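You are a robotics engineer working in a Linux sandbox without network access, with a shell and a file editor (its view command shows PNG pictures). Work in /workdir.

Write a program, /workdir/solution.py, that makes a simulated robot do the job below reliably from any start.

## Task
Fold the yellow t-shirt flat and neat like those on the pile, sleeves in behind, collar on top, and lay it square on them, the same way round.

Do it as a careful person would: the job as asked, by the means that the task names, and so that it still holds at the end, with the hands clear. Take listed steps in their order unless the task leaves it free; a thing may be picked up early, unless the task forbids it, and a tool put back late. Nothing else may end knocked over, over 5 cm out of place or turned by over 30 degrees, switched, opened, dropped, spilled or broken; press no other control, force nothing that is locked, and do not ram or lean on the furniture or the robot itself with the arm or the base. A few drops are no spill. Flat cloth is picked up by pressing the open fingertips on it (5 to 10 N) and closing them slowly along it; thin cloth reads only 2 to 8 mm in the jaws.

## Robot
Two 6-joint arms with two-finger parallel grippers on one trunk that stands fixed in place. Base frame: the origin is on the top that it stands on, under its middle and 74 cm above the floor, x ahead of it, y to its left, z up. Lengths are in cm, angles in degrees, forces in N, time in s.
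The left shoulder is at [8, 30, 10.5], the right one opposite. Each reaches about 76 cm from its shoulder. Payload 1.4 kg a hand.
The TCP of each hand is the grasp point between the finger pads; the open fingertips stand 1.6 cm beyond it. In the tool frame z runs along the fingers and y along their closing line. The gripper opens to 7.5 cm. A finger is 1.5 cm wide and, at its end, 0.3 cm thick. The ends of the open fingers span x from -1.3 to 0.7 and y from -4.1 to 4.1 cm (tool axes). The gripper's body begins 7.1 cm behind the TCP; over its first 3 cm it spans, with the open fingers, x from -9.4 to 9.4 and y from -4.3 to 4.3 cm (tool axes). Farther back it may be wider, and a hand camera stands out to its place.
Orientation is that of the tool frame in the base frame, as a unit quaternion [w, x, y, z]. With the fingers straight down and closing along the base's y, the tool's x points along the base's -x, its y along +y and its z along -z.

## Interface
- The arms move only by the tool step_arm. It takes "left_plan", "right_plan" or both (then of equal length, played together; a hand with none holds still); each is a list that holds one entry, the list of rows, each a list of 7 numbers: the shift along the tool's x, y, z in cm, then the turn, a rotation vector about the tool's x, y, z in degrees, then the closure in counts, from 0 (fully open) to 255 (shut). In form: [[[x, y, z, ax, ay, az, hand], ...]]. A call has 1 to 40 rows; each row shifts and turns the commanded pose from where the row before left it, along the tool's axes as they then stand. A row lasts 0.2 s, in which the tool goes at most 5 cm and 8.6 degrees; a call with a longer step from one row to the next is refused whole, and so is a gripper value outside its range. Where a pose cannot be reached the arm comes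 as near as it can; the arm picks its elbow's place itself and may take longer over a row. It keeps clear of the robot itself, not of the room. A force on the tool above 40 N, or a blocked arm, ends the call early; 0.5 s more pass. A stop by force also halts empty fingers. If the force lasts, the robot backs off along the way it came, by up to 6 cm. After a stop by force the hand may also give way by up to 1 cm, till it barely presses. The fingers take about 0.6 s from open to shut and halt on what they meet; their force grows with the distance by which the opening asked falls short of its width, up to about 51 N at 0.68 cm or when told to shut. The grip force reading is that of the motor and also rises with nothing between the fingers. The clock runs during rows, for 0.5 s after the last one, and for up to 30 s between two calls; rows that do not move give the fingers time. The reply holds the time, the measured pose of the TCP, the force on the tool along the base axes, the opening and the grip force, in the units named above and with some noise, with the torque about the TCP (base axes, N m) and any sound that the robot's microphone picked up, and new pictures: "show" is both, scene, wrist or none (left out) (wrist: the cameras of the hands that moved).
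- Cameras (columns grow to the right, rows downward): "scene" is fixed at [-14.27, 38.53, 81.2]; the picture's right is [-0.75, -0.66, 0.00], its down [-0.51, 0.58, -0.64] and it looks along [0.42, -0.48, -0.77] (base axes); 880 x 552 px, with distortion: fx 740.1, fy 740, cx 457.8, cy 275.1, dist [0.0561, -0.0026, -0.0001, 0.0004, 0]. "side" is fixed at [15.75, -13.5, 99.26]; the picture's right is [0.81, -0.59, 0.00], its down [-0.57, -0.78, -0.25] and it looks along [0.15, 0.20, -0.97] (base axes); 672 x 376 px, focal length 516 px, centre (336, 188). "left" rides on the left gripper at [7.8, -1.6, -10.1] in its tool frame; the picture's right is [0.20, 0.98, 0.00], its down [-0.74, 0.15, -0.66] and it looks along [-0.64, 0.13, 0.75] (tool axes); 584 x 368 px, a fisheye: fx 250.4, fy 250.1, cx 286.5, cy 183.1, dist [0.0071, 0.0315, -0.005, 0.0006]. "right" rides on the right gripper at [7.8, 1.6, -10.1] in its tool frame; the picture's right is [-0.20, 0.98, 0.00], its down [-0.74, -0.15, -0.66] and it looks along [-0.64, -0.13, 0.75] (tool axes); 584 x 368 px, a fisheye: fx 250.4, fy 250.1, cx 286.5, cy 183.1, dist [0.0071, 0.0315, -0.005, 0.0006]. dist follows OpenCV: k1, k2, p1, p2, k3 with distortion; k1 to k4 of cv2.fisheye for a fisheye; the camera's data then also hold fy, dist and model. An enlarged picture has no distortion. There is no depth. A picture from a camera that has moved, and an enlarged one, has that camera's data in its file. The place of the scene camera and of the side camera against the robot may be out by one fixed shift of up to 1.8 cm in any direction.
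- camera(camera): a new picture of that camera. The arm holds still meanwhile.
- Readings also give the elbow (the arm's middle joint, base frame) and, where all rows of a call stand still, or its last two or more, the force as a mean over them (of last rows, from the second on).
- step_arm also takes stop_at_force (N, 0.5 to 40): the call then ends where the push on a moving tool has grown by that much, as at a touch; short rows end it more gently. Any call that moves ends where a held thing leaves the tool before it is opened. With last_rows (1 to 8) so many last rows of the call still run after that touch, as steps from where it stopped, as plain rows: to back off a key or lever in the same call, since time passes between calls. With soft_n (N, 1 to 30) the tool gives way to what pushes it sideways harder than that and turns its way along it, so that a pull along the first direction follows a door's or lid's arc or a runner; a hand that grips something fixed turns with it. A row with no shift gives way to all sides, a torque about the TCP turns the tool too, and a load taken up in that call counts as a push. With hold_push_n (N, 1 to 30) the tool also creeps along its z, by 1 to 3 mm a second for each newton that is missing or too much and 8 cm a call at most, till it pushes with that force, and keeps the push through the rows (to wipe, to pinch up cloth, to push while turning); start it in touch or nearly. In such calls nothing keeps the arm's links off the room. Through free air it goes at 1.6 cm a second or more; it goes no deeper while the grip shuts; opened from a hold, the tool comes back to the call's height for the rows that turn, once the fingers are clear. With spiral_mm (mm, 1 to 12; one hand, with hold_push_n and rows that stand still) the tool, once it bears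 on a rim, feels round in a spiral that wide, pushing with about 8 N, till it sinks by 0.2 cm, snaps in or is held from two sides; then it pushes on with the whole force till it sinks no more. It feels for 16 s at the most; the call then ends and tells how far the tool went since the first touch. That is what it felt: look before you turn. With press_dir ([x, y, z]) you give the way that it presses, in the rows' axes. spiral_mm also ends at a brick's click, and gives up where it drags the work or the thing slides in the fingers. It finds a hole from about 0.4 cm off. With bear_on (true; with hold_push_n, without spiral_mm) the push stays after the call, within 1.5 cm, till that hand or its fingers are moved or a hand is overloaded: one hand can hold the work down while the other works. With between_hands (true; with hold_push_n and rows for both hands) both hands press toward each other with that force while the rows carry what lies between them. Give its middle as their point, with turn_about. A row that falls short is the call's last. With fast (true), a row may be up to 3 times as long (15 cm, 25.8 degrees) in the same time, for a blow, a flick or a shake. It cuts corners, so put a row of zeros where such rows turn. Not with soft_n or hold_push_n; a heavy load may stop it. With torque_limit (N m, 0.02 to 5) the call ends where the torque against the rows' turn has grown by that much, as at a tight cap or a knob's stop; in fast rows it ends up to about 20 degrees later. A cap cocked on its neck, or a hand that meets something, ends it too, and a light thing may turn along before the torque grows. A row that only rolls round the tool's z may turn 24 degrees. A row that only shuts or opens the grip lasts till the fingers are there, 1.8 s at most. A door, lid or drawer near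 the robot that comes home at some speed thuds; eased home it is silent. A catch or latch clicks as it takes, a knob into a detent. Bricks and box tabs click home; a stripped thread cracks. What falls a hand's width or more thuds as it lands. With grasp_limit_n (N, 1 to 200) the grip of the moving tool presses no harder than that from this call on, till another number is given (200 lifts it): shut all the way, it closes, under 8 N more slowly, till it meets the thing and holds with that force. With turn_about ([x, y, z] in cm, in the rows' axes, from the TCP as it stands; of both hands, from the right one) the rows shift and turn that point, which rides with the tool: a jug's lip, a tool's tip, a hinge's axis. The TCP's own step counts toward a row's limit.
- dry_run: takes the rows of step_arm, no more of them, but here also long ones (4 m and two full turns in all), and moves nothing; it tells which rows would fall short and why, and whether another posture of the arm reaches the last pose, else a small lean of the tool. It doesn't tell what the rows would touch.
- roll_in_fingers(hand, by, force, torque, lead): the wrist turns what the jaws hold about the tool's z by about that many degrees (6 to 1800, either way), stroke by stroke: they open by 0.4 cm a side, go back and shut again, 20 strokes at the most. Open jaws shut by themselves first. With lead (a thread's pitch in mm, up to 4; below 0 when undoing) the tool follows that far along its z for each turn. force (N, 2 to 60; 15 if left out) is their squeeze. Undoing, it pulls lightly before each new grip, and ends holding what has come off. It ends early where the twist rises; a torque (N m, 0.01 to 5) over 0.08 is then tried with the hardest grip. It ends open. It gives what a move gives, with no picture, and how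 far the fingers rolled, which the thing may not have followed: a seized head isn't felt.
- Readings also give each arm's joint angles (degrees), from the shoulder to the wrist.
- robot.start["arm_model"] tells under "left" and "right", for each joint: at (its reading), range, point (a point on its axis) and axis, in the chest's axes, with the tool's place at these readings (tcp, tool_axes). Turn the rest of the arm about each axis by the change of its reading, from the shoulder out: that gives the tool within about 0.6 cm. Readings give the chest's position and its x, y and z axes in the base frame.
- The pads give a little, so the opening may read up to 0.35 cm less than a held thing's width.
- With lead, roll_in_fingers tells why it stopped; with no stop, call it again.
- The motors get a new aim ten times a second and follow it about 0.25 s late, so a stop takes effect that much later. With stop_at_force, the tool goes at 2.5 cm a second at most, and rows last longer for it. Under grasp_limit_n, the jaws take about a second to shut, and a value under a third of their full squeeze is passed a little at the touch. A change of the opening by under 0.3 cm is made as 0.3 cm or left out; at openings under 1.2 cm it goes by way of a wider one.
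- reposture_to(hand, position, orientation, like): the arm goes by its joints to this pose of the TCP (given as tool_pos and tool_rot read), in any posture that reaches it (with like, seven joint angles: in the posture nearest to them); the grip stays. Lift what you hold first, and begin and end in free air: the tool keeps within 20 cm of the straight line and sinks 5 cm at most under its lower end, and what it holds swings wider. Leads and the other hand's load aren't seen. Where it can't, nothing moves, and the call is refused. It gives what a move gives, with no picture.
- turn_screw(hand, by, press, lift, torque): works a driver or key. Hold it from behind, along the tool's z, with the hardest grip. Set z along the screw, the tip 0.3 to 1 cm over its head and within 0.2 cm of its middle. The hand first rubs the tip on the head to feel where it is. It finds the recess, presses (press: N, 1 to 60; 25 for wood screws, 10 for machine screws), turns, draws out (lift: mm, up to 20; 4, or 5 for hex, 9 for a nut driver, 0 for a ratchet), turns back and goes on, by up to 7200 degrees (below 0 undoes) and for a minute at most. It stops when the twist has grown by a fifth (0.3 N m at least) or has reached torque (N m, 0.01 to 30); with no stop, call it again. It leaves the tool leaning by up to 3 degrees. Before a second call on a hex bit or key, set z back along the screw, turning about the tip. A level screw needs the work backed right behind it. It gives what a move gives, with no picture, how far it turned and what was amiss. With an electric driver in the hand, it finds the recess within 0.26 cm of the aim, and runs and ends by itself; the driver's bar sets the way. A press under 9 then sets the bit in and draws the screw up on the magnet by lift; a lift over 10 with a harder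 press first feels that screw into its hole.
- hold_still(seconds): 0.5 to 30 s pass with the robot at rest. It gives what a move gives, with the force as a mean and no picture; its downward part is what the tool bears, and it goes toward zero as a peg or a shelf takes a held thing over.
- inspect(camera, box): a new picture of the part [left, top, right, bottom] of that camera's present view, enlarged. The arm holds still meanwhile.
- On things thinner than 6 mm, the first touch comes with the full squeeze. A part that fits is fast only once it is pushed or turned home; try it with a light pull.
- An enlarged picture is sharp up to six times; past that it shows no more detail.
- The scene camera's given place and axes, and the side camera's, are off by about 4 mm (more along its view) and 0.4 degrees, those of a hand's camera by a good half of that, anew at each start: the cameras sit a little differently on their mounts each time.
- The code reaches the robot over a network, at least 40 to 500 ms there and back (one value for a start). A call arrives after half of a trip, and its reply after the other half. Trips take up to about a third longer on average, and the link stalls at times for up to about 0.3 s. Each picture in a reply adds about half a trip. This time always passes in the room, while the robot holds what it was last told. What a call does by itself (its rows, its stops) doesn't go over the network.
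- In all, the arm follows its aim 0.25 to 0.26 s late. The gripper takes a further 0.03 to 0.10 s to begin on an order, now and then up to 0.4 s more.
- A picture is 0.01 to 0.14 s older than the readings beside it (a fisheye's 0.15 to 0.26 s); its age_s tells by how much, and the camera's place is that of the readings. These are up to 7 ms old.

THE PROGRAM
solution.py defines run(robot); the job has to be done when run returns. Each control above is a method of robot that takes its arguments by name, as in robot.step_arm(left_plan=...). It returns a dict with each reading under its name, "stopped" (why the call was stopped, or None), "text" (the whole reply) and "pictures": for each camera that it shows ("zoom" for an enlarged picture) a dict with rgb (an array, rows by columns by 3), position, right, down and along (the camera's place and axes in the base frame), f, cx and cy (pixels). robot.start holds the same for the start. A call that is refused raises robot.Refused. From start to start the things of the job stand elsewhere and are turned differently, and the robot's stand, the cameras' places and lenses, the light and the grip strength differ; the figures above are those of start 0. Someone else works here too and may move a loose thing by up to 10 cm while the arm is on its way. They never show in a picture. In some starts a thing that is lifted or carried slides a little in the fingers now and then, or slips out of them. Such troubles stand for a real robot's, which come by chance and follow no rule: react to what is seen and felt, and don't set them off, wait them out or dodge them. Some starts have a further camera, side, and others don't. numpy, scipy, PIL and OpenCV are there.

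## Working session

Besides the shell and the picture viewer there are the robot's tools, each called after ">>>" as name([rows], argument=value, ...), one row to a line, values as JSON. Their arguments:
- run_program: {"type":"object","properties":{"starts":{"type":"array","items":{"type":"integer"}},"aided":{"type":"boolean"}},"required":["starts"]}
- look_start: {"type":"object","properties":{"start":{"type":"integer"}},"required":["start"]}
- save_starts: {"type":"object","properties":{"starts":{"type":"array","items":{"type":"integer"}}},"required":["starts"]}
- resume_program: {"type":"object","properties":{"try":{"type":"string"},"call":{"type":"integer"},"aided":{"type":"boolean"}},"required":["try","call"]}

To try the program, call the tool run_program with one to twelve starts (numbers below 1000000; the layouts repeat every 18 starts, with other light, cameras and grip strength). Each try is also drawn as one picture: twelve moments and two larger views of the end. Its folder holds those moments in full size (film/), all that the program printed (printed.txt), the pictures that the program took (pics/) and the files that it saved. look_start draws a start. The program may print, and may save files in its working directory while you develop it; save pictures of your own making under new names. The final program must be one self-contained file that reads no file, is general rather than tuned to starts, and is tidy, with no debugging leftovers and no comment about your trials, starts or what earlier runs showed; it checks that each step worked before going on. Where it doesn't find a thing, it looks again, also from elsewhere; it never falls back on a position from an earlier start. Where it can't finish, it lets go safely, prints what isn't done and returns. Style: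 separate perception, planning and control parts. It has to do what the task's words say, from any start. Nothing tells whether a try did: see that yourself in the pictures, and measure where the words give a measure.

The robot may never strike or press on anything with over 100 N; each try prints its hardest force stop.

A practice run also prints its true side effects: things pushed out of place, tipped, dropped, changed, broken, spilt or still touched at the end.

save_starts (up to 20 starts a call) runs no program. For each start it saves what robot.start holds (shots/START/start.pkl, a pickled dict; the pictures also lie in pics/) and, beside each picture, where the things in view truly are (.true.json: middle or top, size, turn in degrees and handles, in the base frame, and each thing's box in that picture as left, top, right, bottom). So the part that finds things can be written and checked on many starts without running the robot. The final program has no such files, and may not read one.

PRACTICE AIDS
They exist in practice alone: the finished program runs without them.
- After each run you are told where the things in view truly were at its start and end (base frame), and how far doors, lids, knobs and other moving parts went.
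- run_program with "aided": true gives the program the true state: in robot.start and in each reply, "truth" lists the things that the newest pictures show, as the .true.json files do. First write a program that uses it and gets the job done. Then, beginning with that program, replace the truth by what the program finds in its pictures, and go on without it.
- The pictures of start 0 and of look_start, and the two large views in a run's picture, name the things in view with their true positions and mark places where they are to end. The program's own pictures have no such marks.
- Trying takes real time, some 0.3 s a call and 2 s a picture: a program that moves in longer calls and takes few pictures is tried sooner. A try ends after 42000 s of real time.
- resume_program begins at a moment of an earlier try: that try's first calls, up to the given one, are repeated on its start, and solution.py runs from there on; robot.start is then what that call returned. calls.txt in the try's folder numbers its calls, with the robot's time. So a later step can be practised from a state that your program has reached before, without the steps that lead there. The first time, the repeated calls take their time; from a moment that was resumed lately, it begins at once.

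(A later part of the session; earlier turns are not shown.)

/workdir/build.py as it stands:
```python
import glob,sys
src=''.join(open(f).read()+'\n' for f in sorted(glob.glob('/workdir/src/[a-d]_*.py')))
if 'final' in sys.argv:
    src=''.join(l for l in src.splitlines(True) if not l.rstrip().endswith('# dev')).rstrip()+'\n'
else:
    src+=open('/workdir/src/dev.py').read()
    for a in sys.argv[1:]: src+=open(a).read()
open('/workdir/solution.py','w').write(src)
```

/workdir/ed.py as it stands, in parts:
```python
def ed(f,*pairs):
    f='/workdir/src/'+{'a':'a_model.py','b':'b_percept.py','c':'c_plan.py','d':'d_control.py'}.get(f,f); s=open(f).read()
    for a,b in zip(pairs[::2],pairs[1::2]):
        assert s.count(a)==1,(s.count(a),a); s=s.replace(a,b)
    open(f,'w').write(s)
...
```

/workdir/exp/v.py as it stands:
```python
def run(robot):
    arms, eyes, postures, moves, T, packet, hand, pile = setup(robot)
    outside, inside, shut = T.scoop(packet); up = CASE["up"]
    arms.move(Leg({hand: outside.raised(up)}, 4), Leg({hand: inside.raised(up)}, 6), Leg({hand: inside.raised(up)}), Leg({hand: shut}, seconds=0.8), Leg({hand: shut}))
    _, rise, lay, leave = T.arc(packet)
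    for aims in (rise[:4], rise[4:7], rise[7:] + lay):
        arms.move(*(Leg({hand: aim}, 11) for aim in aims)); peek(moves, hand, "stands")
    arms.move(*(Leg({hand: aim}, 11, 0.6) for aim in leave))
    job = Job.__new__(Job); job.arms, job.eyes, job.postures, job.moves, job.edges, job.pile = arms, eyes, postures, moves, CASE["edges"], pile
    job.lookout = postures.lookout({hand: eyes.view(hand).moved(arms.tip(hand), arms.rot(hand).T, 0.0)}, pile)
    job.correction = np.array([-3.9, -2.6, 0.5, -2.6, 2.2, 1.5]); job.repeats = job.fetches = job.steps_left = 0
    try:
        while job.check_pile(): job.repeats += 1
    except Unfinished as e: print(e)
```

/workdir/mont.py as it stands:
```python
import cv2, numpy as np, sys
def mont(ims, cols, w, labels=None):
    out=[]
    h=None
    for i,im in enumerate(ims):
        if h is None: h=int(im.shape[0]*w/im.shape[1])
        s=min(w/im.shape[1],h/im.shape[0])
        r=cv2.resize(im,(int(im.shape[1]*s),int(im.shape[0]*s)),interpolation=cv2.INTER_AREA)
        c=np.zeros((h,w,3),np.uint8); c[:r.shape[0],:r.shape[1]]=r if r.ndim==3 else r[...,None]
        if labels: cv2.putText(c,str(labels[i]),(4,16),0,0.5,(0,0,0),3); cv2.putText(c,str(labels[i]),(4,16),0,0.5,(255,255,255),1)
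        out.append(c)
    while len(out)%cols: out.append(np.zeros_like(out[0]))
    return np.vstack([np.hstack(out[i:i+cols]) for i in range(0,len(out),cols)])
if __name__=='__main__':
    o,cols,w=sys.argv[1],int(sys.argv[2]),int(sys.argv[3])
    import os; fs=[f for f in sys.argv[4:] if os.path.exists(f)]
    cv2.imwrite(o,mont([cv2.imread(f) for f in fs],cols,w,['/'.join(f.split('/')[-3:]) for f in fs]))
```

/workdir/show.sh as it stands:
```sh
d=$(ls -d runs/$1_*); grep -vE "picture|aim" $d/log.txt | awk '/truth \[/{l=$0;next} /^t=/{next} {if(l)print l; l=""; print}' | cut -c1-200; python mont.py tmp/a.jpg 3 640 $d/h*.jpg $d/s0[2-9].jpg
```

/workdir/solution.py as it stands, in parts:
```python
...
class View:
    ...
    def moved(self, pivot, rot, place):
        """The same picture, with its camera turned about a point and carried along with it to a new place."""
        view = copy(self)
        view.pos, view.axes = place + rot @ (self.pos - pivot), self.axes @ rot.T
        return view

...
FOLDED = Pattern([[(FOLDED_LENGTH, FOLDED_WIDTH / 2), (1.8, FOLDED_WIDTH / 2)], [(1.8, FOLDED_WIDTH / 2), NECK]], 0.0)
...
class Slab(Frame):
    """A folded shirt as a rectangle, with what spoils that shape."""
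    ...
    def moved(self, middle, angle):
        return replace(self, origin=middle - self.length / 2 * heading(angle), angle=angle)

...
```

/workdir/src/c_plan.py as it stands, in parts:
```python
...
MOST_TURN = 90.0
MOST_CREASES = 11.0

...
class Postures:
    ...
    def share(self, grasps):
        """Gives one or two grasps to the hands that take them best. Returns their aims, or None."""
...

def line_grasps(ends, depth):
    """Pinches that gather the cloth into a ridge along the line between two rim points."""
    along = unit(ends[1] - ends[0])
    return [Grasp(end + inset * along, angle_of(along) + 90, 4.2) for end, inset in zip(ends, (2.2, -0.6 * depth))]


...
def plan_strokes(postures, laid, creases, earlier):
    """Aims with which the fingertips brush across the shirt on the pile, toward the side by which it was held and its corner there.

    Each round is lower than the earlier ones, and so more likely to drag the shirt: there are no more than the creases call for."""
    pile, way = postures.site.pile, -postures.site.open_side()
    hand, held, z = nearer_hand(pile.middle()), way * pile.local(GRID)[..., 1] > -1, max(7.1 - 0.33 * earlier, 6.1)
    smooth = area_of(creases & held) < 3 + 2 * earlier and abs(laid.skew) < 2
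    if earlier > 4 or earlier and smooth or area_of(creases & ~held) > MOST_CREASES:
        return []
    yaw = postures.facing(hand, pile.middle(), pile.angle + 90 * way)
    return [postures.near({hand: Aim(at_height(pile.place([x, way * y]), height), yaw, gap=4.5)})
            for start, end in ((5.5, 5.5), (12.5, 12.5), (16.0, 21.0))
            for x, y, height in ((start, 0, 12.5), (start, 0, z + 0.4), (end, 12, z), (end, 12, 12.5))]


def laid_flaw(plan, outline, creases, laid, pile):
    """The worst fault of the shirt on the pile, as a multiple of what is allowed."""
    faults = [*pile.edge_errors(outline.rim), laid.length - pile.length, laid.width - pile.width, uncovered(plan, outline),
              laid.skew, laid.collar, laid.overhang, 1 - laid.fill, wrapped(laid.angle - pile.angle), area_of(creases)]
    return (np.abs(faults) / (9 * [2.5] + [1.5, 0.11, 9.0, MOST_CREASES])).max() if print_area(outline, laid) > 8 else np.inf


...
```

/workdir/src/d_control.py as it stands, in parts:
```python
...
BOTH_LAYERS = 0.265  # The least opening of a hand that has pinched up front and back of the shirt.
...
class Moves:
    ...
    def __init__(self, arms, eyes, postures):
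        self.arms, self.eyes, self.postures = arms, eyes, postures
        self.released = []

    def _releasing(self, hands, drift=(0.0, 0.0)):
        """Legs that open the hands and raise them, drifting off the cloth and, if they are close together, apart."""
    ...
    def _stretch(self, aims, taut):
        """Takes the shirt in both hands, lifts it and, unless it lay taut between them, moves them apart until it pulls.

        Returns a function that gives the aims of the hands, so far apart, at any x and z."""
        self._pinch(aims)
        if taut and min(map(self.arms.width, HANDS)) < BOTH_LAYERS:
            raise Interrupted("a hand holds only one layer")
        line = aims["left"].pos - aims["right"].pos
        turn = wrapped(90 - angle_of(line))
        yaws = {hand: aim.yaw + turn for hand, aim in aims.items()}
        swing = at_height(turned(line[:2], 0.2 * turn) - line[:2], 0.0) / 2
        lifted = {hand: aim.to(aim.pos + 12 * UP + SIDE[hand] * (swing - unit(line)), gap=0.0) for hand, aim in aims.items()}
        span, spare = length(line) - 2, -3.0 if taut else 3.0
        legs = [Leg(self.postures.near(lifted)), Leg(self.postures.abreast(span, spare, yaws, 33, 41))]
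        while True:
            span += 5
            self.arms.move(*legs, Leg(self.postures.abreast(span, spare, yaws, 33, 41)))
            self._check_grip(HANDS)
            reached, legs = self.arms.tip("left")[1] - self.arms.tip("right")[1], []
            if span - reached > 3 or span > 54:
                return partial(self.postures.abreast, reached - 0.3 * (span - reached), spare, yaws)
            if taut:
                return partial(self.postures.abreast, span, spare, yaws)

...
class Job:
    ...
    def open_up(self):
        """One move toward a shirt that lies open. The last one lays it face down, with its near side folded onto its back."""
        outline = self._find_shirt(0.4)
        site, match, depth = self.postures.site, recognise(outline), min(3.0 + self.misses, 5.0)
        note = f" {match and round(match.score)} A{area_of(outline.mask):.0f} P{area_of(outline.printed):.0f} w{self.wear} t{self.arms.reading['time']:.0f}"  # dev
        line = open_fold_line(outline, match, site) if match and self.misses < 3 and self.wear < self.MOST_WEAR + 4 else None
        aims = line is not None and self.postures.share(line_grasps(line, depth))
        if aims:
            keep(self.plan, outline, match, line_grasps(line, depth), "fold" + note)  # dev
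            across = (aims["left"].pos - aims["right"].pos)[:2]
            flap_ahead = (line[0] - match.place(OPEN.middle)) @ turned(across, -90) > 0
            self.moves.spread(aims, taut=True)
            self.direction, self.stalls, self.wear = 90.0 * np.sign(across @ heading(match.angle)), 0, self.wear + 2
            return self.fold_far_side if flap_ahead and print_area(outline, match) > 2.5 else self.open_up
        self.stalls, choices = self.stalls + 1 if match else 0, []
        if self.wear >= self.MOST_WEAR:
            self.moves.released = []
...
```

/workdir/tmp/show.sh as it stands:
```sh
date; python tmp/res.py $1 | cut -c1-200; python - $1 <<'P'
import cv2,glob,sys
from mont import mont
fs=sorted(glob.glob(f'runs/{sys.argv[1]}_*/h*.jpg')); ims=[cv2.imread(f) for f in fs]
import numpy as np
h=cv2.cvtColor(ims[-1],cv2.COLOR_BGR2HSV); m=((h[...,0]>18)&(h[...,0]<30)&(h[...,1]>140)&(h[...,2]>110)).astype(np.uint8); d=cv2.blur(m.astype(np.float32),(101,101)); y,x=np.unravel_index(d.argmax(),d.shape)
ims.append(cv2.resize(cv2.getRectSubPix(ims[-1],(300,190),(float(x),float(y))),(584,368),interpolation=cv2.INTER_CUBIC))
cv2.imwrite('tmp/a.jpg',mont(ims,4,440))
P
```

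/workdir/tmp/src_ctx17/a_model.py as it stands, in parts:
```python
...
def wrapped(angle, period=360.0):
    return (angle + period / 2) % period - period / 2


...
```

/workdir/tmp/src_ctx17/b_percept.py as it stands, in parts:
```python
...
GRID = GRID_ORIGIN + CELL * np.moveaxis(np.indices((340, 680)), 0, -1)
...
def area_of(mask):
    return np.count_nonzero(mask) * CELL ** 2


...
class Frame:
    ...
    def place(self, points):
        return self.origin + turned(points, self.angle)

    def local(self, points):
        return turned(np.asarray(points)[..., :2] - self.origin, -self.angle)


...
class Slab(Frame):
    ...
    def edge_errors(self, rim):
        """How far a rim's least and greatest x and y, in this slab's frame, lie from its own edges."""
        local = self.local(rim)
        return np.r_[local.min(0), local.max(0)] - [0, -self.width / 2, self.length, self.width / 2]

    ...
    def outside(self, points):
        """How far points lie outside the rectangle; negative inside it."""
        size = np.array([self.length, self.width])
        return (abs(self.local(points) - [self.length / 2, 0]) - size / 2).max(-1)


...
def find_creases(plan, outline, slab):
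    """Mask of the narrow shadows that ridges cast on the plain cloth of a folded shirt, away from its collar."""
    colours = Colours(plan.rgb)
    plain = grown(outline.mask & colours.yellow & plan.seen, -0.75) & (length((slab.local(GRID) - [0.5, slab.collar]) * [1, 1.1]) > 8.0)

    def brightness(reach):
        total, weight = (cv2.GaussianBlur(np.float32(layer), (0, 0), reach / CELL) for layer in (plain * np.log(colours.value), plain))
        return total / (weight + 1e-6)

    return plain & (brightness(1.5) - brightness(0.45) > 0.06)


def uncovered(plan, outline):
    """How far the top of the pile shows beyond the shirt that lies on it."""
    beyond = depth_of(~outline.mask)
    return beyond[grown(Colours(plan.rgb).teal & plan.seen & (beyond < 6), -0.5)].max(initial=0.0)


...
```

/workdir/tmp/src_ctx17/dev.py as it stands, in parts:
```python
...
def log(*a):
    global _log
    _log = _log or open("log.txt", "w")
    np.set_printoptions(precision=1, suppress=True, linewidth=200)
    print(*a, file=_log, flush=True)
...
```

View /workdir/tmp/a.jpg

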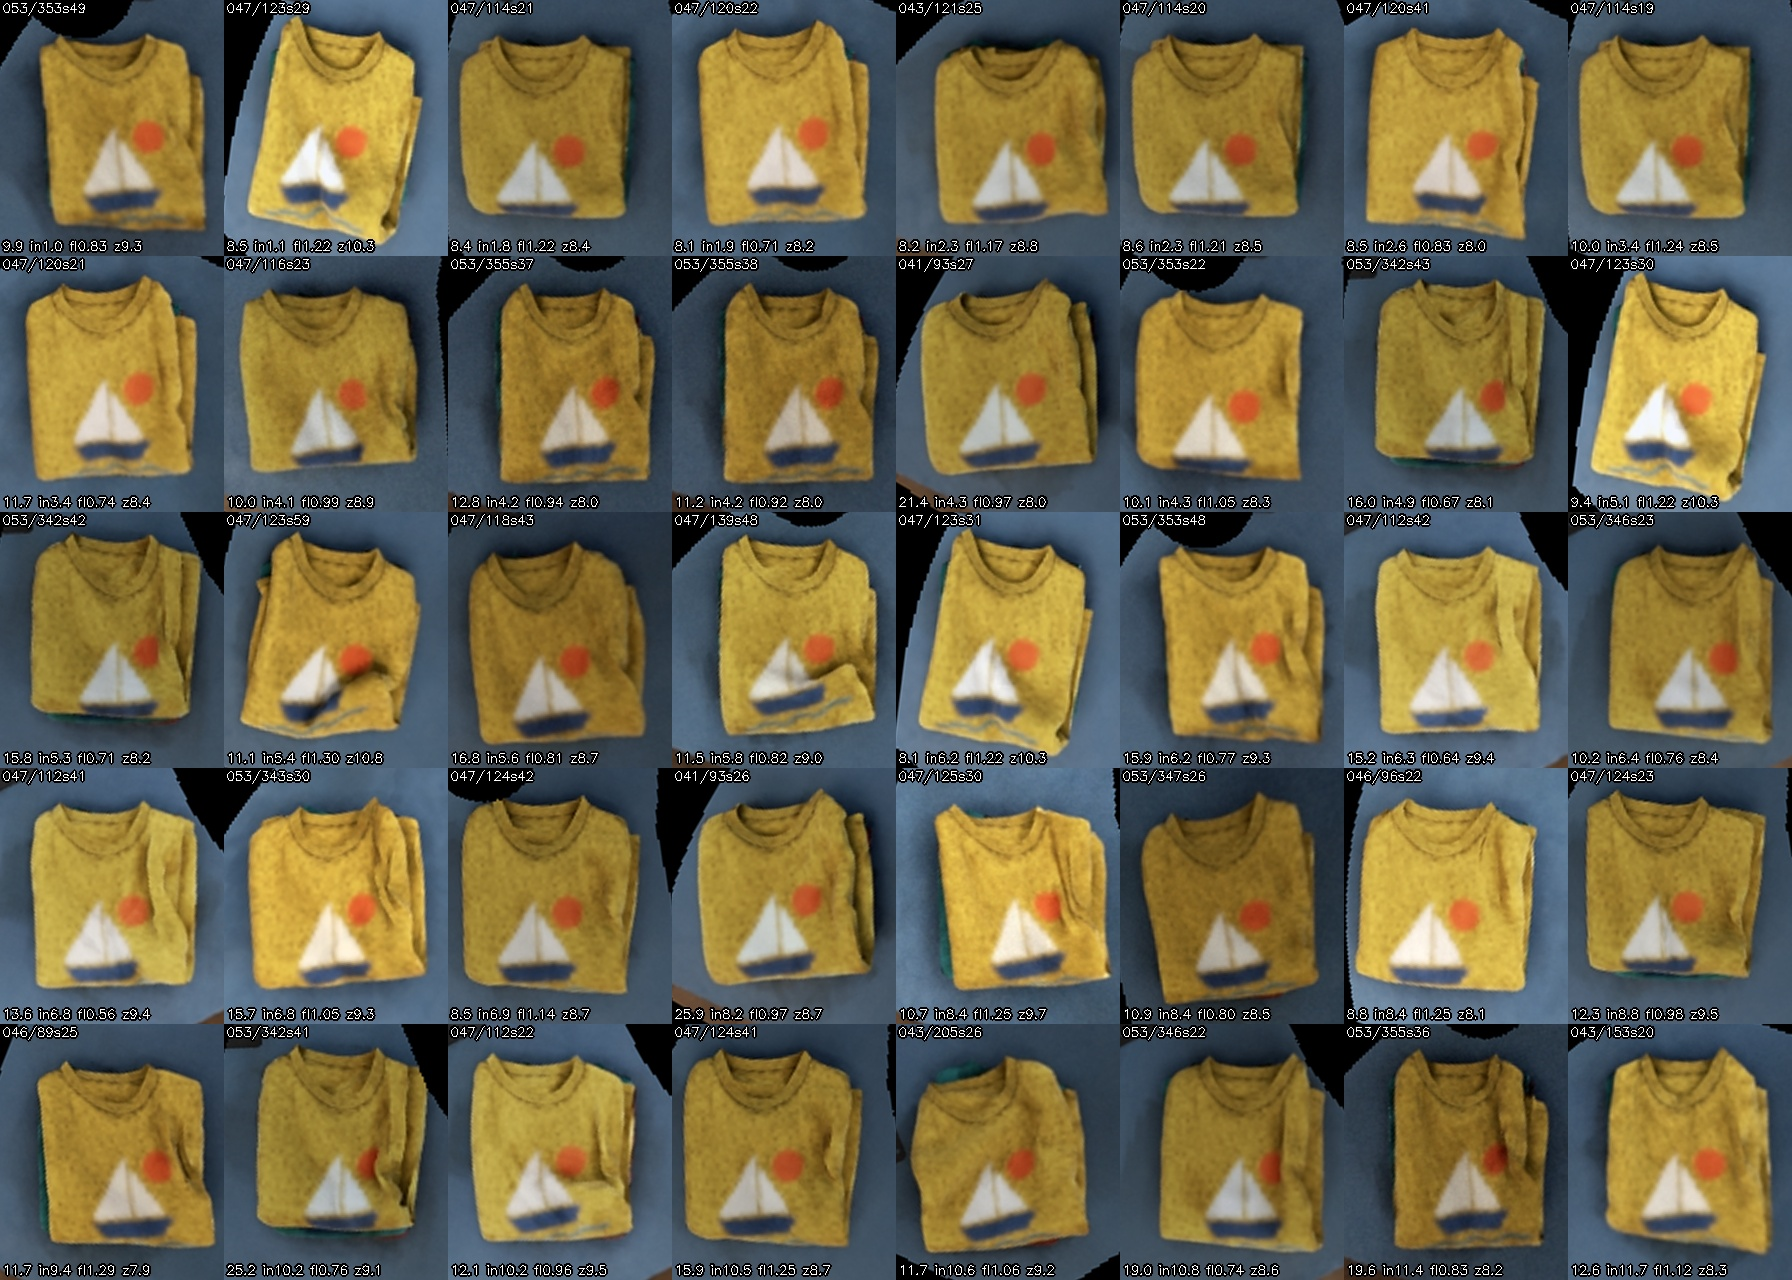

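```bash
cd /workdir && for s in 359 355 349; do echo "### $s"; awk '/^== s.* fold/{print; n=9; next} n>0{ if ($0 !~ /truth|picture/) {print; n--} }' runs/053_start$s/log.txt | grep -E "^==|aim.* 0\. \] err|TROUBLE" | cut -c1-190; done
```

```text
### 359
== s08 fold 50 A1240 P40 w7 t94 [(array([ 33.4, -19.5]), 172, 4.2), (array([38.4, 17.2]), 172, 4.2)]
    left aim [ 38.4  17.2   3.  -97.8  -0.   -0.    0. ] err [ 0.2 -0.1 -0.9] w 0.11 F [0.4, -0.1, -1.5]
    right aim [ 33.4 -19.5   3.   82.2   0.    0.    0. ] err [-0.1  0.1 -0.7] w 0.46 F [-0.8, 0.7, -0.6]
TROUBLE a hand holds only one layer
== s10 fold 49 A1208 P0 w10 t124 [(array([ 36.4, -18.4]), 184, 4.2), (array([33.9, 18.5]), 184, 4.2)]
    left aim [ 33.9  18.5   3.  -86.2   0.   -0.    0. ] err [ 0.   0.1 -0.9] w 0.18 F [0.1, -1.1, -3.0]
    right aim [ 36.4 -18.4   3.   93.8  -0.    0.    0. ] err [-0.1  0.  -1. ] w 0.35 F [0.1, 0.4, -1.4]
TROUBLE a hand holds only one layer
== s11 fold 43 A1155 P0 w10 t137 [(array([ 37.3, -18.1]), 185, 4.2), (array([34.3, 17.5]), 185, 4.2)]
    left aim [ 34.3  17.5   3.  -85.2   0.   -0.    0. ] err [ 0.1 -0.1 -0.9] w 0.37 F [-0.5, 0.2, -2.0]
    right aim [ 37.3 -18.1   3.   94.8  -0.    0.    0. ] err [-0.   0.  -1.1] w 0.53 F [0.4, 1.2, -0.3]
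    left aim [ 33.   19.4  41.  -90.    0.    0.    0. ] err [-0.2 -0.9 -0.3] w 0.37 F [0.2, -1.6, 4.2]
    right aim [ 33.  -19.4  41.   90.    0.    0.    0. ] err [-0.1  1.1  0.2] w 0.51 F [0.9, 2.3, 2.7]
== s12 fold 52 A1166 P33 w12 t158 [(array([ 32.7, -18. ]), 179, 4.2), (array([33.2, 19. ]), 179, 4.2)]
    left aim [ 33.2  19.    3.  -90.7  -0.   -0.    0. ] err [ 0.   0.  -0.9] w 0.2 F [0.5, -1.1, -1.7]
    right aim [ 32.7 -18.    3.   89.3   0.    0.    0. ] err [-0.   0.1 -0.9] w 0.46 F [-0.9, 0.5, -1.5]
TROUBLE a hand holds only one layer
== s14 fold 52 A1196 P0 w15 t193 [(array([ 31.6, -21.4]), 171, 4.2), (array([37.3, 14.7]), 171, 4.2)]
    left aim [ 37.3  14.7   3.  -99.   -0.   -0.    0. ] err [ 0.3  0.1 -0.8] w 0.24 F [0.4, 0.2, -1.5]
    right aim [ 31.6 -21.4   3.   81.    0.    0.    0. ] err [-0.  -0.  -0.6] w 0.33 F [-0.5, 0.0, -1.1]
TROUBLE a hand holds only one layer
== s19 fold 53 A1154 P18 w7 t274 [(array([ 31.4, -18.5]), 174, 4.2), (array([35.2, 18. ]), 174, 4.2)]
    left aim [ 35.2  18.    3.  -96.   -0.   -0.    0. ] err [ 0.2  0.1 -0.9] w 0.15 F [0.5, 0.2, -1.9]
    right aim [ 31.4 -18.5   3.   84.    0.    0.    0. ] err [-0.   0.  -0.6] w 0.44 F [-0.1, 0.6, -1.7]
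TROUBLE a hand holds only one layer
== s21 fold 44 A1259 P0 w10 t308 [(array([ 36.9, -21.1]), 178, 4.2), (array([38.2, 15.7]), 178, 4.2)]
    left aim [ 38.2  15.7   3.  -92.   -0.   -0.    0. ] err [ 0.3 -0.  -0.9] w 0.18 F [-1.0, -0.9, -0.4]
    right aim [ 36.9 -21.1   3.   88.    0.    0.    0. ] err [-0.1 -0.  -0.9] w 0.35 F [0.4, 0.2, -0.4]
TROUBLE a hand holds only one layer
== s22 fold 41 A1224 P0 w10 t321 [(array([ 38., -21.]), 180, 4.2), (array([38.3, 15. ]), 180, 4.2)]
    left aim [ 38.3  15.    3.  -90.5  -0.   -0.    0. ] err [ 0.1 -0.1 -0.9] w 0.29 F [-0.6, -0.3, -1.8]
    right aim [ 38.  -21.    3.   89.5   0.    0.    0. ] err [ 0.   0.  -0.9] w 0.4 F [0.5, 0.3, -1.0]
    left aim [ 33.   19.5  41.  -90.    0.    0.    0. ] err [-0.6 -0.7  0.1] w 0.29 F [-0.9, -2.8, 3.0]
    right aim [ 33.  -19.5  41.   90.    0.    0.    0. ] err [-0.1  1.   0.3] w 0.4 F [-0.8, 1.1, 0.5]
== s23 fold 50 A1174 P25 w12 t342 [(array([ 33.1, -18.5]), 178, 4.2), (array([34.3, 18. ]), 178, 4.2)]
    left aim [ 34.3  18.    3.  -91.8  -0.   -0.    0. ] err [-0.   0.2 -0.9] w 0.2 F [0.1, 1.2, -1.6]
    right aim [ 33.1 -18.5   3.   88.2   0.    0.    0. ] err [-0.4 -0.1 -0.7] w 0.35 F [0.6, -0.1, -2.7]
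TROUBLE a hand holds only one layer
== s24 fold 44 A1118 P26 w12 t355 [(array([ 34. , -18.4]), 181, 4.2), (array([33.6, 17.6]), 181, 4.2)]
    left aim [ 33.6  17.6   3.  -89.3   0.   -0.    0. ] err [ 0.2  0.1 -0.9] w 0.29 F [-0.3, -0.8, -1.6]
    right aim [ 34.  -18.4   3.   90.7  -0.    0.    0. ] err [ 0.1  0.  -0.8] w 0.44 F [1.0, 0.3, -1.2]
    left aim [ 33.   19.5  41.  -90.    0.    0.    0. ] err [-0.3 -0.5  0. ] w 0.29 F [0.1, -2.8, 3.9]
    right aim [ 33.  -19.5  41.   90.    0.    0.    0. ] err [ 0.   0.9 -0.2] w 0.44 F [0.7, 1.2, 1.4]
== s31 fold 49 A1096 P9 w6 t473 [(array([ 28.3, -21.1]), 170, 4.2), (array([34.7, 14.5]), 170, 4.2)]
    left aim [  34.7   14.5    3.  -100.1   -0.    -0.     0. ] err [ 0.1  0.1 -0.9] w 0.2 F [0.3, -1.0, -1.6]
    right aim [ 28.3 -21.1   3.   79.9   0.    0.    0. ] err [ 0.1  0.2 -0.6] w 0.33 F [0.5, 0.1, -1.8]
TROUBLE a hand holds only one layer
== s33 fold 45 A1252 P0 w9 t500 [(array([ 38. , -18.2]), 182, 4.2), (array([36.7, 18.2]), 182, 4.2)]
    left aim [ 36.7  18.2   3.  -88.    0.   -0.    0. ] err [ 0.2  0.2 -0.9] w 0.18 F [0.2, -0.3, -2.3]
    right aim [ 38.  -18.2   3.   92.   -0.    0.    0. ] err [-0.1  0.1 -1.1] w 0.33 F [0.7, 0.8, -2.1]
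TROUBLE a hand holds only one layer
== s34 fold 42 A1219 P0 w9 t509 [(array([ 38.8, -18.2]), 184, 4.2), (array([36.6, 17.6]), 184, 4.2)]
    left aim [ 36.6  17.6   3.  -86.4   0.   -0.    0. ] err [-0.1  0.3 -0.9] w 0.31 F [0.2, 0.6, -2.5]
    right aim [ 38.8 -18.2   3.   93.6  -0.    0.    0. ] err [-0.4  0.  -0.9] w 0.35 F [-0.6, -0.2, -2.0]
    left aim [ 33.   19.4  41.  -90.    0.    0.    0. ] err [-0.2 -0.5 -0.2] w 0.31 F [0.1, -2.7, 2.3]
    right aim [ 33.  -19.4  41.   90.    0.    0.    0. ] err [ 0.1  1.2 -0.1] w 0.35 F [-0.2, 1.3, 3.3]
### 355
== s12 fold 54 A1250 P0 w13 t151 [(array([31.2, 17.5]), 10, 4.2), (array([ 37.9, -19. ]), 10, 4.2)]
    left aim [ 31.2  17.5   3.  -79.6   0.   -0.    0. ] err [-0.1  0.1 -0.7] w 0.42 F [-0.9, 0.2, -1.0]
    right aim [ 37.9 -19.    3.  100.4  -0.    0.    0. ] err [ 0.1 -0.2 -0.8] w 0.25 F [1.3, -0.1, -2.2]
TROUBLE a hand holds only one layer
== s14 fold 55 A1131 P6 w16 t183 [(array([27.5, 18. ]), 12, 4.2), (array([ 35.2, -17.5]), 12, 4.2)]
    left aim [ 27.5  18.    3.  -77.8   0.   -0.    0. ] err [-0.3  0.2 -0.4] w 0.3 F [-0.6, -0.6, -1.1]
    right aim [ 35.2 -17.5   3.  102.2  -0.    0.    0. ] err [-0.3 -0.4 -0.7] w 0.21 F [-0.5, 0.4, -2.8]
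TROUBLE a hand holds only one layer
== s18 fold 64 A1407 P0 w4 t250 [(array([43.8,  7.9]), -11, 4.2), (array([ 36.5, -28.5]), -11, 4.2)]
    left aim [  43.8    7.9    3.  -101.5   -0.    -0.     0. ] err [-0.1 -0.2 -0.2] w 0.4 F [-2.1, 1.7, -1.8]
    right aim [ 36.5 -28.5   3.   78.5   0.    0.    0. ] err [ 0.1 -0.2 -0.6] w 0.25 F [0.6, -0.2, -1.9]
TROUBLE a hand holds only one layer
== s19 fold 57 A1403 P0 w4 t263 [(array([45.8,  7.1]), -15, 4.2), (array([ 36.4, -28.1]), -15, 4.2)]
    left aim [  45.8    7.1    3.  -104.8   -0.    -0.     0. ] err [-0.2 -0.   0.2] w 0.46 F [-4.0, 3.6, -2.0]
    right aim [ 36.4 -28.1   3.   75.2   0.    0.    0. ] err [-0.1 -0.2 -0.8] w 0.3 F [0.8, -0.6, -2.8]
    right aim [ 33.  -21.4  41.   90.    0.    0.    0. ] err [-0.4  0.8  0.1] w 0.29 F [-0.5, 2.6, 3.3]
== s20 fold 52 A1146 P10 w6 t284 [(array([30.7, 16.8]), 2, 4.2), (array([ 32.2, -20.4]), 2, 4.2)]
    left aim [ 30.7  16.8   3.  -87.7   0.   -0.    0. ] err [-0.2  0.1 -0.6] w 0.44 F [0.8, 0.0, -1.9]
    right aim [ 32.2 -20.4   3.   92.3  -0.    0.    0. ] err [ 0.2 -0.1 -0.5] w 0.21 F [-0.4, 0.3, -1.2]
TROUBLE a hand holds only one layer
== s22 fold 52 A1189 P0 w9 t316 [(array([29.3, 18.7]), 11, 4.2), (array([ 36.2, -18.2]), 11, 4.2)]
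    left aim [ 29.3  18.7   3.  -79.4   0.   -0.    0. ] err [-0.1  0.1 -0.5] w 0.42 F [0.2, 0.5, -1.4]
    right aim [ 36.2 -18.2   3.  100.6  -0.    0.    0. ] err [ 0.1 -0.1 -0.8] w 0.44 F [-0.3, -1.0, -2.1]
    right aim [ 33.  -22.6  41.   90.    0.    0.    0. ] err [-0.3  0.8 -0.1] w 0.42 F [0.0, 2.2, 1.9]
== s23 fold 49 A1125 P10 w11 t336 [(array([31.4, 17. ]), 2, 4.2), (array([ 32.6, -20.2]), 2, 4.2)]
    left aim [ 31.4  17.    3.  -88.1   0.   -0.    0. ] err [-0.   0.1 -0.7] w 0.32 F [-0.5, -0.2, -2.5]
    right aim [ 32.6 -20.2   3.   91.9  -0.    0.    0. ] err [ 0.   0.  -0.5] w 0.32 F [0.5, 0.4, -1.5]
    right aim [ 33.  -22.3  41.   90.    0.    0.    0. ] err [-0.2  0.8  0.2] w 0.32 F [-0.3, 1.7, 3.1]
### 349
== s17 fold 46 A1126 P0 w13 t216 [(array([29.9, 21.1]), 8, 4.2), (array([ 35.1, -15.1]), 8, 4.2)]
    left aim [ 29.9  21.1   3.  -81.8   0.   -0.    0. ] err [-0.2  0.2 -0.6] w 0.34 F [-1.0, -0.2, -1.4]
    right aim [ 35.1 -15.1   3.   98.2  -0.    0.    0. ] err [-0.3 -0.2 -0.9] w 0.21 F [-0.1, 0.7, -2.2]
TROUBLE a hand holds only one layer
== s19 fold 42 A1003 P1 w16 t251 [(array([24.6, 23.1]), 17, 4.2), (array([ 35.4, -11.6]), 17, 4.2)]
    left aim [ 24.6  23.1   3.  -72.7   0.   -0.    0. ] err [-0.  -0.2 -0.5] w 0.44 F [-0.6, -0.5, -2.1]
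    right aim [ 35.4 -11.6   3.  107.3  -0.    0.    0. ] err [ 0.1  0.1 -0.9] w 0.26 F [0.0, 0.4, -3.1]
TROUBLE a hand holds only one layer
== s26 fold 49 A1198 P0 w13 t375 [(array([ 33. , -20.9]), 171, 4.2), (array([38.8, 15.2]), 171, 4.2)]
    left aim [ 38.8  15.2   3.  -99.1  -0.   -0.    0. ] err [ 0.  -0.1 -1. ] w 0.31 F [-0.3, -0.6, -2.1]
    right aim [ 33.  -20.9   3.   80.9   0.    0.    0. ] err [ 0.2 -0.1 -0.7] w 0.34 F [0.0, 0.9, -1.0]
    left aim [ 33.   19.8  41.  -90.    0.    0.    0. ] err [-0.2 -0.9 -0.4] w 0.29 F [-0.6, -2.2, 1.8]
    right aim [ 33.  -19.8  41.   90.    0.    0.    0. ] err [-0.2  0.9 -0. ] w 0.34 F [0.1, 1.4, 1.5]
== s27 fold 50 A1172 P32 w15 t395 [(array([ 35.9, -18. ]), 181, 4.2), (array([35.3, 18.5]), 181, 4.2)]
    left aim [ 35.3  18.5   3.  -88.9   0.   -0.    0. ] err [ 0.  -0.1 -0.9] w 0.44 F [-0.2, -0.1, -1.0]
    right aim [ 35.9 -18.    3.   91.1  -0.    0.    0. ] err [ 0.2 -0.1 -0.9] w 0.42 F [-0.4, 0.2, -1.7]
    left aim [ 33.   19.7  41.  -90.    0.    0.    0. ] err [-0.1 -0.9  0.5] w 0.42 F [0.1, -1.5, 3.3]
    right aim [ 33.  -19.7  41.   90.    0.    0.    0. ] err [-0.2  0.7 -0.1] w 0.39 F [0.5, 0.8, 3.1]
```

```bash
cd /workdir && cat > tmp/q11.py <<'E'
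import glob,re,numpy as np,collections
rows=[]
for d in sorted(glob.glob('runs/04[0-9]_*')+glob.glob('runs/053*')):
    L=open(d+'/log.txt').read().split('\n'); miss=0; tr=False; seq=''
    steps=[i for i,l in enumerate(L) if l.startswith('STEP')]+[len(L)]
    blocks=[L[a:b] for a,b in zip(steps,steps[1:])]
    for k,B in enumerate(blocks):
        t=[l for l in B if l.startswith('TROUBLE')]
        f=[l for l in B if re.match(r'== s\d+ fold',l)]
        if f:
            pts=[np.array(p.split(','),float) for p in re.findall(r'array\(\[(.*?)\]',f[0])]
            hem='left' if pts[1][1]>pts[0][1] else 'right'
            w={h:[float(re.search(r' w (\S+)',l)[1]) for l in B if l.strip().startswith(h+' aim') and re.search(r' 0\. \] err',l)] for h in('left','right')}
            nxt=[l for l in (blocks[k+1] if k+1<len(blocks) else []) if l.startswith(('NOTE flaw','NOTE near'))]
            strip=None
            for B2 in blocks[k+1:k+5]:
                if 'open_up' in B2[0]: break
                s=[l for l in B2 if ' strip ' in l and 'slab' in l]
                if s: strip=s[0].split('strip')[1]; break
            if w[hem]: rows.append((d[5:],miss,hem,w[hem][0],w['left' if hem=='right' else 'right'][0],bool(t),nxt[:2],strip)); seq+=f" {miss}{'x' if t else '.'}"
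        miss=miss+1 if t else 0
    if 'x' in seq: print(d,seq)
for m in (0,1,2):
    r=[x for x in rows if x[1]==m]
    if r: print(m,len(r),'hem fail',sum(x[3]<.265 for x in r),'shoulder fail',sum(x[4]<.265 for x in r),np.percentile([x[3] for x in r],[10,25,50,75]))
for x in rows:
    if x[1]: print(x)
E
python tmp/q11.py
```

```text
runs/041_start107  0. 0x 1.
runs/041_start97  0. 0. 0. 0x
runs/043_start151  0. 0. 0x 1.
runs/046_start313  0x 0.
runs/046_start98  0. 0x 1.
runs/047_start113  0. 0. 0. 0. 0x
runs/047_start116  0. 0. 0x 0. 0.
runs/047_start123  0. 0x 0. 0. 0.
runs/047_start125  0. 0. 0. 0. 0x 0.
runs/047_start139  0. 0. 0x 0x 0.
runs/053_start349  0x 0x 0. 0.
runs/053_start355  0x 0x 0x 1. 0x 0. 0.
runs/053_start359  0x 0x 1. 0x 0x 0x 0x 1. 0x 1. 0x 0x 1.
0 208 hem fail 23 shoulder fail 4 [0.26 0.32 0.38 0.4 ]
1 10 hem fail 0 shoulder fail 0 [0.289  0.2925 0.335  0.3675]
('041_start107', 1, 'left', 0.28, 0.45, False, ['NOTE near 8.2 10.9 0.4', 'NOTE flaw 1.06'], None)
('043_start121', 1, 'left', 0.39, 0.32, False, [], None)
('043_start151', 1, 'right', 0.4, 0.42, False, ['NOTE near 10.6 9.7 0.2', 'NOTE flaw 0.73'], ' 42.5x19.1 tp0.3 sk0.8 ov0.7 f0.97 c1.8')
('046_start98', 1, 'left', 0.36, 0.41, False, [], None)
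('053_start343', 1, 'left', 0.36, 0.36, False, ['NOTE near 11.1 10.2 0.2', 'NOTE flaw 0.67'], None)
('053_start355', 1, 'right', 0.3, 0.46, False, [], None)
('053_start359', 1, 'left', 0.37, 0.53, False, [], None)
('053_start359', 1, 'left', 0.29, 0.4, False, [], None)
('053_start359', 1, 'left', 0.29, 0.44, False, ['NOTE near 8.9 16.9 0.2', 'NOTE flaw 3.42'], None)
('053_start359', 1, 'left', 0.31, 0.35, False, [], None)
```

```bash
cd /workdir && python mont.py tmp/a.jpg 4 440 runs/053_start351/h0[2-5].jpg runs/053_start369/h0[2-5].jpg runs/053_start349/h0[2-5].jpg; tail -22 runs/053_start369/calls.txt | cut -c1-120; grep -nE "NOTE (packet|z0|turnover|correction)|^site|== s.* pile" runs/053_start369/log.txt | cut -c1-260; ls runs/053_start369/film
```

```text
109 262.1 s step_arm
110 264.0 s step_arm
111 265.6 s step_arm
112 267.6 s step_arm
113 269.9 s step_arm
114 270.3 s camera
115 273.5 s step_arm
116 274.0 s camera
117 276.0 s step_arm
118 277.4 s step_arm
119 278.8 s step_arm
120 280.2 s step_arm
121 281.6 s step_arm
122 282.9 s step_arm
123 287.6 s step_arm
124 288.1 s camera
125 292.0 s step_arm
126 292.5 s camera
127 295.1 s step_arm
128 295.6 s camera
129 298.2 s step_arm
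130 298.6 s camera
18:== s01 pile 53 0.77 [0.7 0.8] 0.5 []
23:== s02 pile [1.3 0.4] 1.3 []
24:NOTE correction [ 1.4  2.9  1.3  1.6 -0.2  1.4]
28:site 54.75 (np.float64(-32.0), np.float64(32.0)) Slab(origin=array([ 17.7, -54.4]), angle=np.float64(186.34312565181497), length=22.9, width=18.9, taper=0.0, skew=0.0, overhang=0.0, fill=1.0, collar=0.0)
301:== s17 pile 53 0.77 [0.5 1.2] -0.9 []
306:== s18 pile [1.2 0.4] 1.8 []
307:NOTE correction [ 2.8  2.2  1.8  1.1 -0.8  1.6]
311:NOTE turnover (-1, 45, 0, np.float64(-19.5))
356:NOTE packet [np.float64(34.79272832195418), np.float64(-30.650867092254824), np.float64(187.09984314243667), np.float64(22.846471831251574), np.float64(18.45805896330027), 1]
371:NOTE z0 0.39002724537233907
00_0s.png
01_15s.png
02_35s.png
03_54s.png
04_76s.png
05_102s.png
06_127s.png
07_159s.png
08_183s.png
09_215s.png
10_249s.png
11_299s.png
```

View /workdir/tmp/a.jpg

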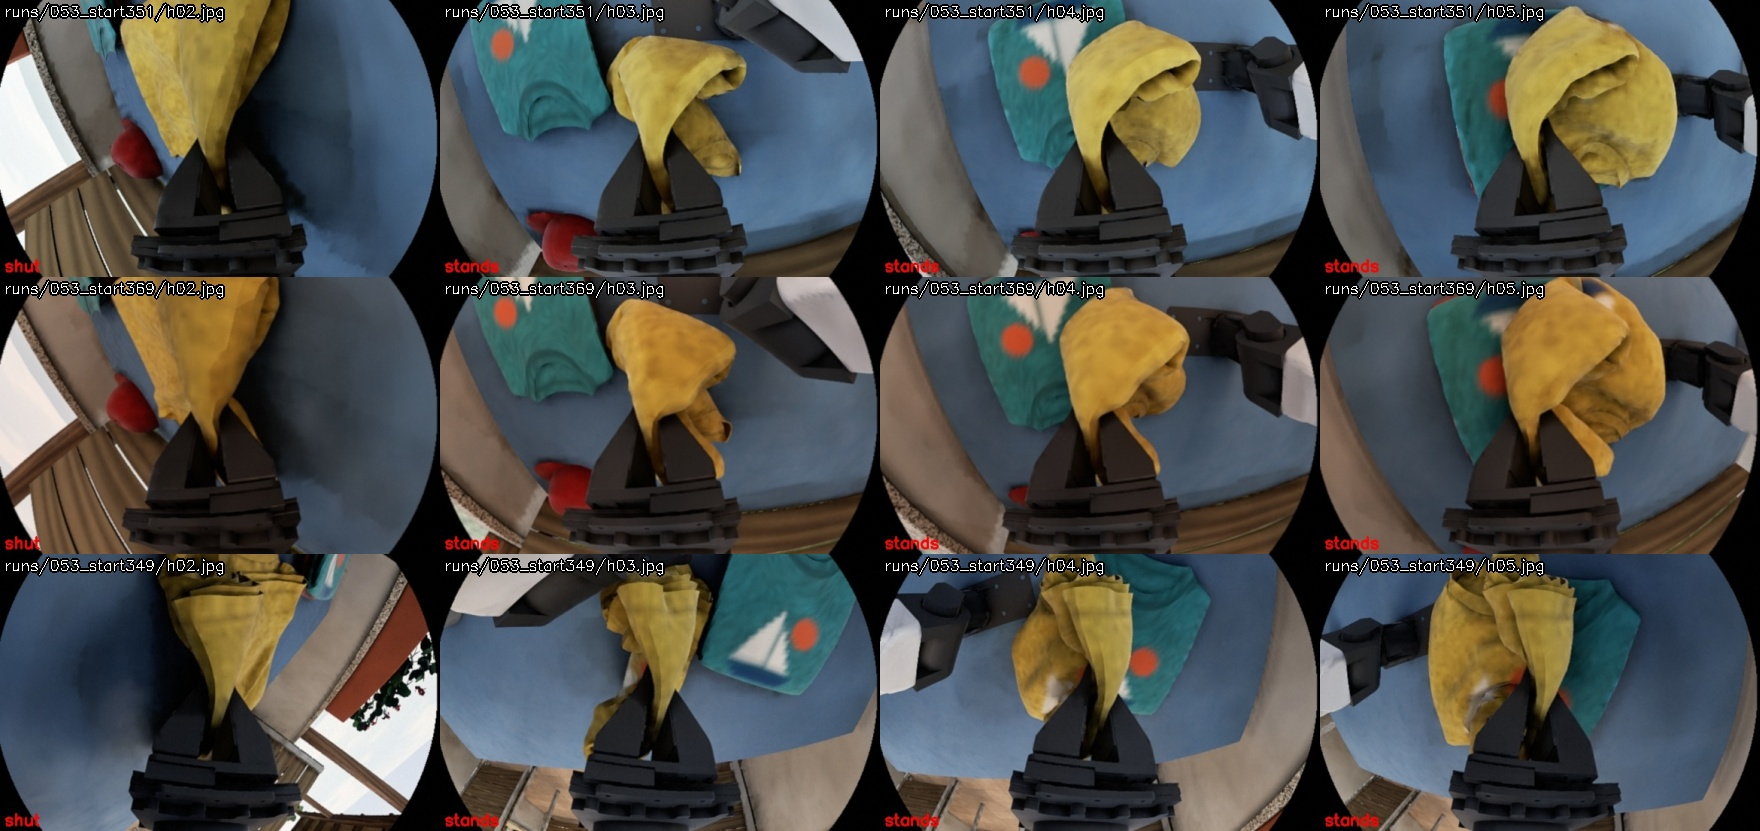

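```bash
cd /workdir && cat > tmp/e1.py <<'E'
from ed import *
ed('b', 'on the plain cloth of a folded shirt, away from its collar."""', 'on the plain cloth of a folded shirt, away from its collar and its edges."""',
   'return plain & (brightness(1.5) - brightness(0.45) > 0.06)', 'return plain & (slab.outside(GRID) < -2.25) & (brightness(1.5) - brightness(0.45) > 0.06)')
ed('c', 'MOST_CREASES = 11.0', 'MOST_CREASES = 7.0',
   'area_of(creases & held) < 3 + 2 * earlier', 'area_of(creases & held) < 1.5 + 1.75 * earlier',
   '''    faults = [*pile.edge_errors(outline.rim), laid.length - pile.length, laid.width - pile.width, uncovered(plan, outline),
              laid.skew, laid.collar, laid.overhang, 1 - laid.fill, wrapped(laid.angle - pile.angle), area_of(creases)]
    return (np.abs(faults) / (9 * [2.5] +''',
   '''    collar, middle = pile.local(laid.place([[0, laid.collar], [laid.length / 2, 0]]))[:, 1]
    faults = [*pile.edge_errors(outline.rim), laid.length - pile.length, laid.width - pile.width, uncovered(plan, outline), laid.skew,
              laid.collar, collar - middle, laid.overhang, 1 - laid.fill, wrapped(laid.angle - pile.angle), area_of(creases)]
    return (np.abs(faults) / (10 * [2.5] +''',
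   '''def line_grasps(ends, depth):
    """Pinches that gather the cloth into a ridge along the line between two rim points."""''',
   '''def line_grasps(ends, hem_inset):
    """Pinches that gather the cloth into a ridge along the line from a point of the shoulder to one of the hem."""''',
   '(2.2, -0.6 * depth)', '(2.2, -hem_inset)')
ed('d', 'self.postures.share(line_grasps(line, depth))', 'self.postures.share(line_grasps(line, inset))',
   'line_grasps(line, depth), "fold"', 'line_grasps(line, inset), "fold"',
   '''        aims = line is not None and''', '''        inset = min(1.9 + 0.5 * max(self.misses, self.moves.thin_grips), 2.9)
        aims = line is not None and''',
   '''< BOTH_LAYERS:
''', '''< BOTH_LAYERS:
            self.thin_grips += 1
''',
   '''        self.released = []

    def _releasing''', '''        self.released, self.thin_grips = [], 0

    def _releasing''')
E
PYTHONPATH=. python tmp/e1.py; sed -n 366,376p runs/053_start369/log.txt | cut -c1-200; cat tmp/edges9.json; grep -n "def place" -A3 src/b_percept.py
```

```text
    right aim [ 22.6 -23.    2.3   7.1   5.6 -44.7   7.5] err [0.3 0.2 0.7] w 7.49 F [-0.4, -1.0, 1.4]
t=281.6 rows 2 sim 1.4 real 1 
    right aim [ 22.6 -23.    1.7   7.1   5.6 -44.7   7.5] err [0.3 0.2 1.2] w 7.47 F [-0.4, 1.5, 5.4]
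t=282.9 rows 2 sim 1.3 real 1 
    right aim [ 22.6 -23.    1.1   7.1   5.6 -44.7   7.5] err [0.3 0.2 1.8] w 7.46 F [1.8, 3.0, 10.9]
NOTE z0 0.39002724537233907
t=287.6 rows 16 sim 4.7 real 44 
    right aim [ 23.3 -28.4   2.    7.1   5.6 -44.7   0. ] err [ 0.1 -0.3  0.2] w 0.87 F [-1.7, -2.9, -0.5]
      truth [[33.1, -35.9, 1.5], [31.5, -28.6, 1.3], [27.3, -37.8, 1.1], [26.5, -28.6, 1.9]] neck [35.1, -30.8, 0.2] open 0.26 top 5.8
      picture 44 right t=None
== h 2 shut tip [ 23.4 -28.8   2.2] 0.87
[54.75, -77.0, 39.5]192:    def place(self, points):
193-        return self.origin + turned(points, self.angle)
194-
195-    def local(self, points):
```

```bash
cd /workdir && cat > exp/l9.py <<'E'
_t = Slab(np.zeros(2), 0).moved(np.array([7.5, -55.1]), 185.0); _q = _t.moved(_t.place(FOLDED.middle + [1.2, 0.4]), 186.8)
CASE = dict(pile=(*_q.origin, 186.8), edges=(54.75, -77.0, 39.5), turnover=(-1, 45, 0, -19.5), packet=(34.793, -30.651, 187.1, 22.846, 18.458),
            aim=(22.6, -23.0, 1.07, 7.1, 5.6, -44.7, 7.5), up=0.39, truth=dict(centre=[7.5, -55.1, 3.1], yaw=-85.0), correction=[2.8, 2.2, 1.8, 1.1, -0.8, 1.6])
E
sed -i 's/job.correction = np.array(\[-3.9, -2.6, 0.5, -2.6, 2.2, 1.5\])/job.correction = np.array(CASE.get("correction", [-3.9, -2.6, 0.5, -2.6, 2.2, 1.5]))/' exp/v.py
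python build.py && python tmp/res.py 053 >/dev/null && python build.py exp/l7.py exp/l9.py exp/v.py && python -c "
import solution as s; print(s.CASE)"
```

```text
{'pile': (np.float64(17.70888372720882), np.float64(-54.247339333424456), 186.8), 'edges': (54.75, -77.0, 39.5), 'turnover': (-1, 45, 0, -19.5), 'packet': (34.793, -30.651, 187.1, 22.846, 18.458), 'aim': (22.6, -23.0, 1.07, 7.1, 5.6, -44.7, 7.5), 'up': 0.39, 'truth': {'centre': [7.5, -55.1, 3.1], 'yaw': -85.0}, 'correction': [2.8, 2.2, 1.8, 1.1, -0.8, 1.6]}
```

>>> resume_program(try="053_start369", call=122, aided=true)

```text
start 369: the program ran to its end; ended at 308 s after 12 calls; force stops 0; side effects: none; picture: runs/054_start369/film.png
truly, at the start (base frame, cm): yellow t-shirt middle [20.6, -13.6, 3.6], its own corners (two of the hem, then the upper outer ends) [[19.7, -14.2, 2.4], [20.0, -15.0, 0.1], [23.8, -10.1, 0.1], [19.3, -23.8, 0.1]], the middle of its top edge [26.7, -17.2, 0.5], 18% lying open; sun cap middle [43.0, -64.0, 4.7], turned -20.0 degrees; folded teal t-shirt middle [7.5, -55.1, 3.1], turned -85.0 degrees; folded red t-shirt middle [7.7, -55.7, 1.0], turned -88.0 degrees
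truly, at the end (base frame, cm): yellow t-shirt middle [6.3, -55.2, 6.0], its own corners (two of the hem, then the upper outer ends) [[13.3, -48.3, 4.7], [14.6, -56.9, 5.0], [7.3, -49.7, 6.0], [10.3, -57.7, 5.6]], the middle of its top edge [14.9, -49.8, 4.5], 24% lying open; folded teal t-shirt middle [7.5, -55.1, 3.1], turned -85.0 degrees; folded red t-shirt middle [7.7, -55.7, 1.0], turned -88.0 degrees
the shirt lies on the pile, but not neat and square
```

```bash
cd /workdir && bash tmp/show.sh 054; grep -E "slab" runs/054_*/log.txt | cut -c1-220
```

```text
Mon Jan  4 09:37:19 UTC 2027
## runs/054_start369 the shirt lies on the pile, but not neat and square
   stands [  6.6 -11.9  10.7] 0.81 [ -3.1 -15.5   2.2] [ -1.1 -12.    8.2] [  3.6 -17.3   3. ] [  3.3 -12.3   9.4] [ -4.  -14.8   3.6]
   stands [15.  -4.3 12.6] 0.8 [ 5.8 -8.7  4.6] [ 7.2 -4.2  9.3] [ 11.9 -10.5   5.9] [11.6 -4.7 10.8] [ 4.7 -7.1  4.7]
   stands [12.5  3.7  6.7] 0.79 [ 5.  -6.4  4.8] [4.5 1.7 5.7] [11.1 -5.2  6.1] [8.8 2.8 5.7] [ 3.3 -4.9  4.8]
   TRUE edges [ 4.1 -2.  -2.1  0.6] centre [ 1.2 -0. ] neck [ 3.6 -4.6] hem [ 5.1 -6.3] [4.5 2.4] top 10.5
   NOTE edges [-0.5 -2.3  0.2  0.7] creases 21.0625 flaw 3.01
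   slab [ 18.  -53.7] 188.9 laid [-0.7 -0.1] 2 P34 22.2x20.0 tp-3.6 sk4.4 ov1.6 f0.87 c4.6
```

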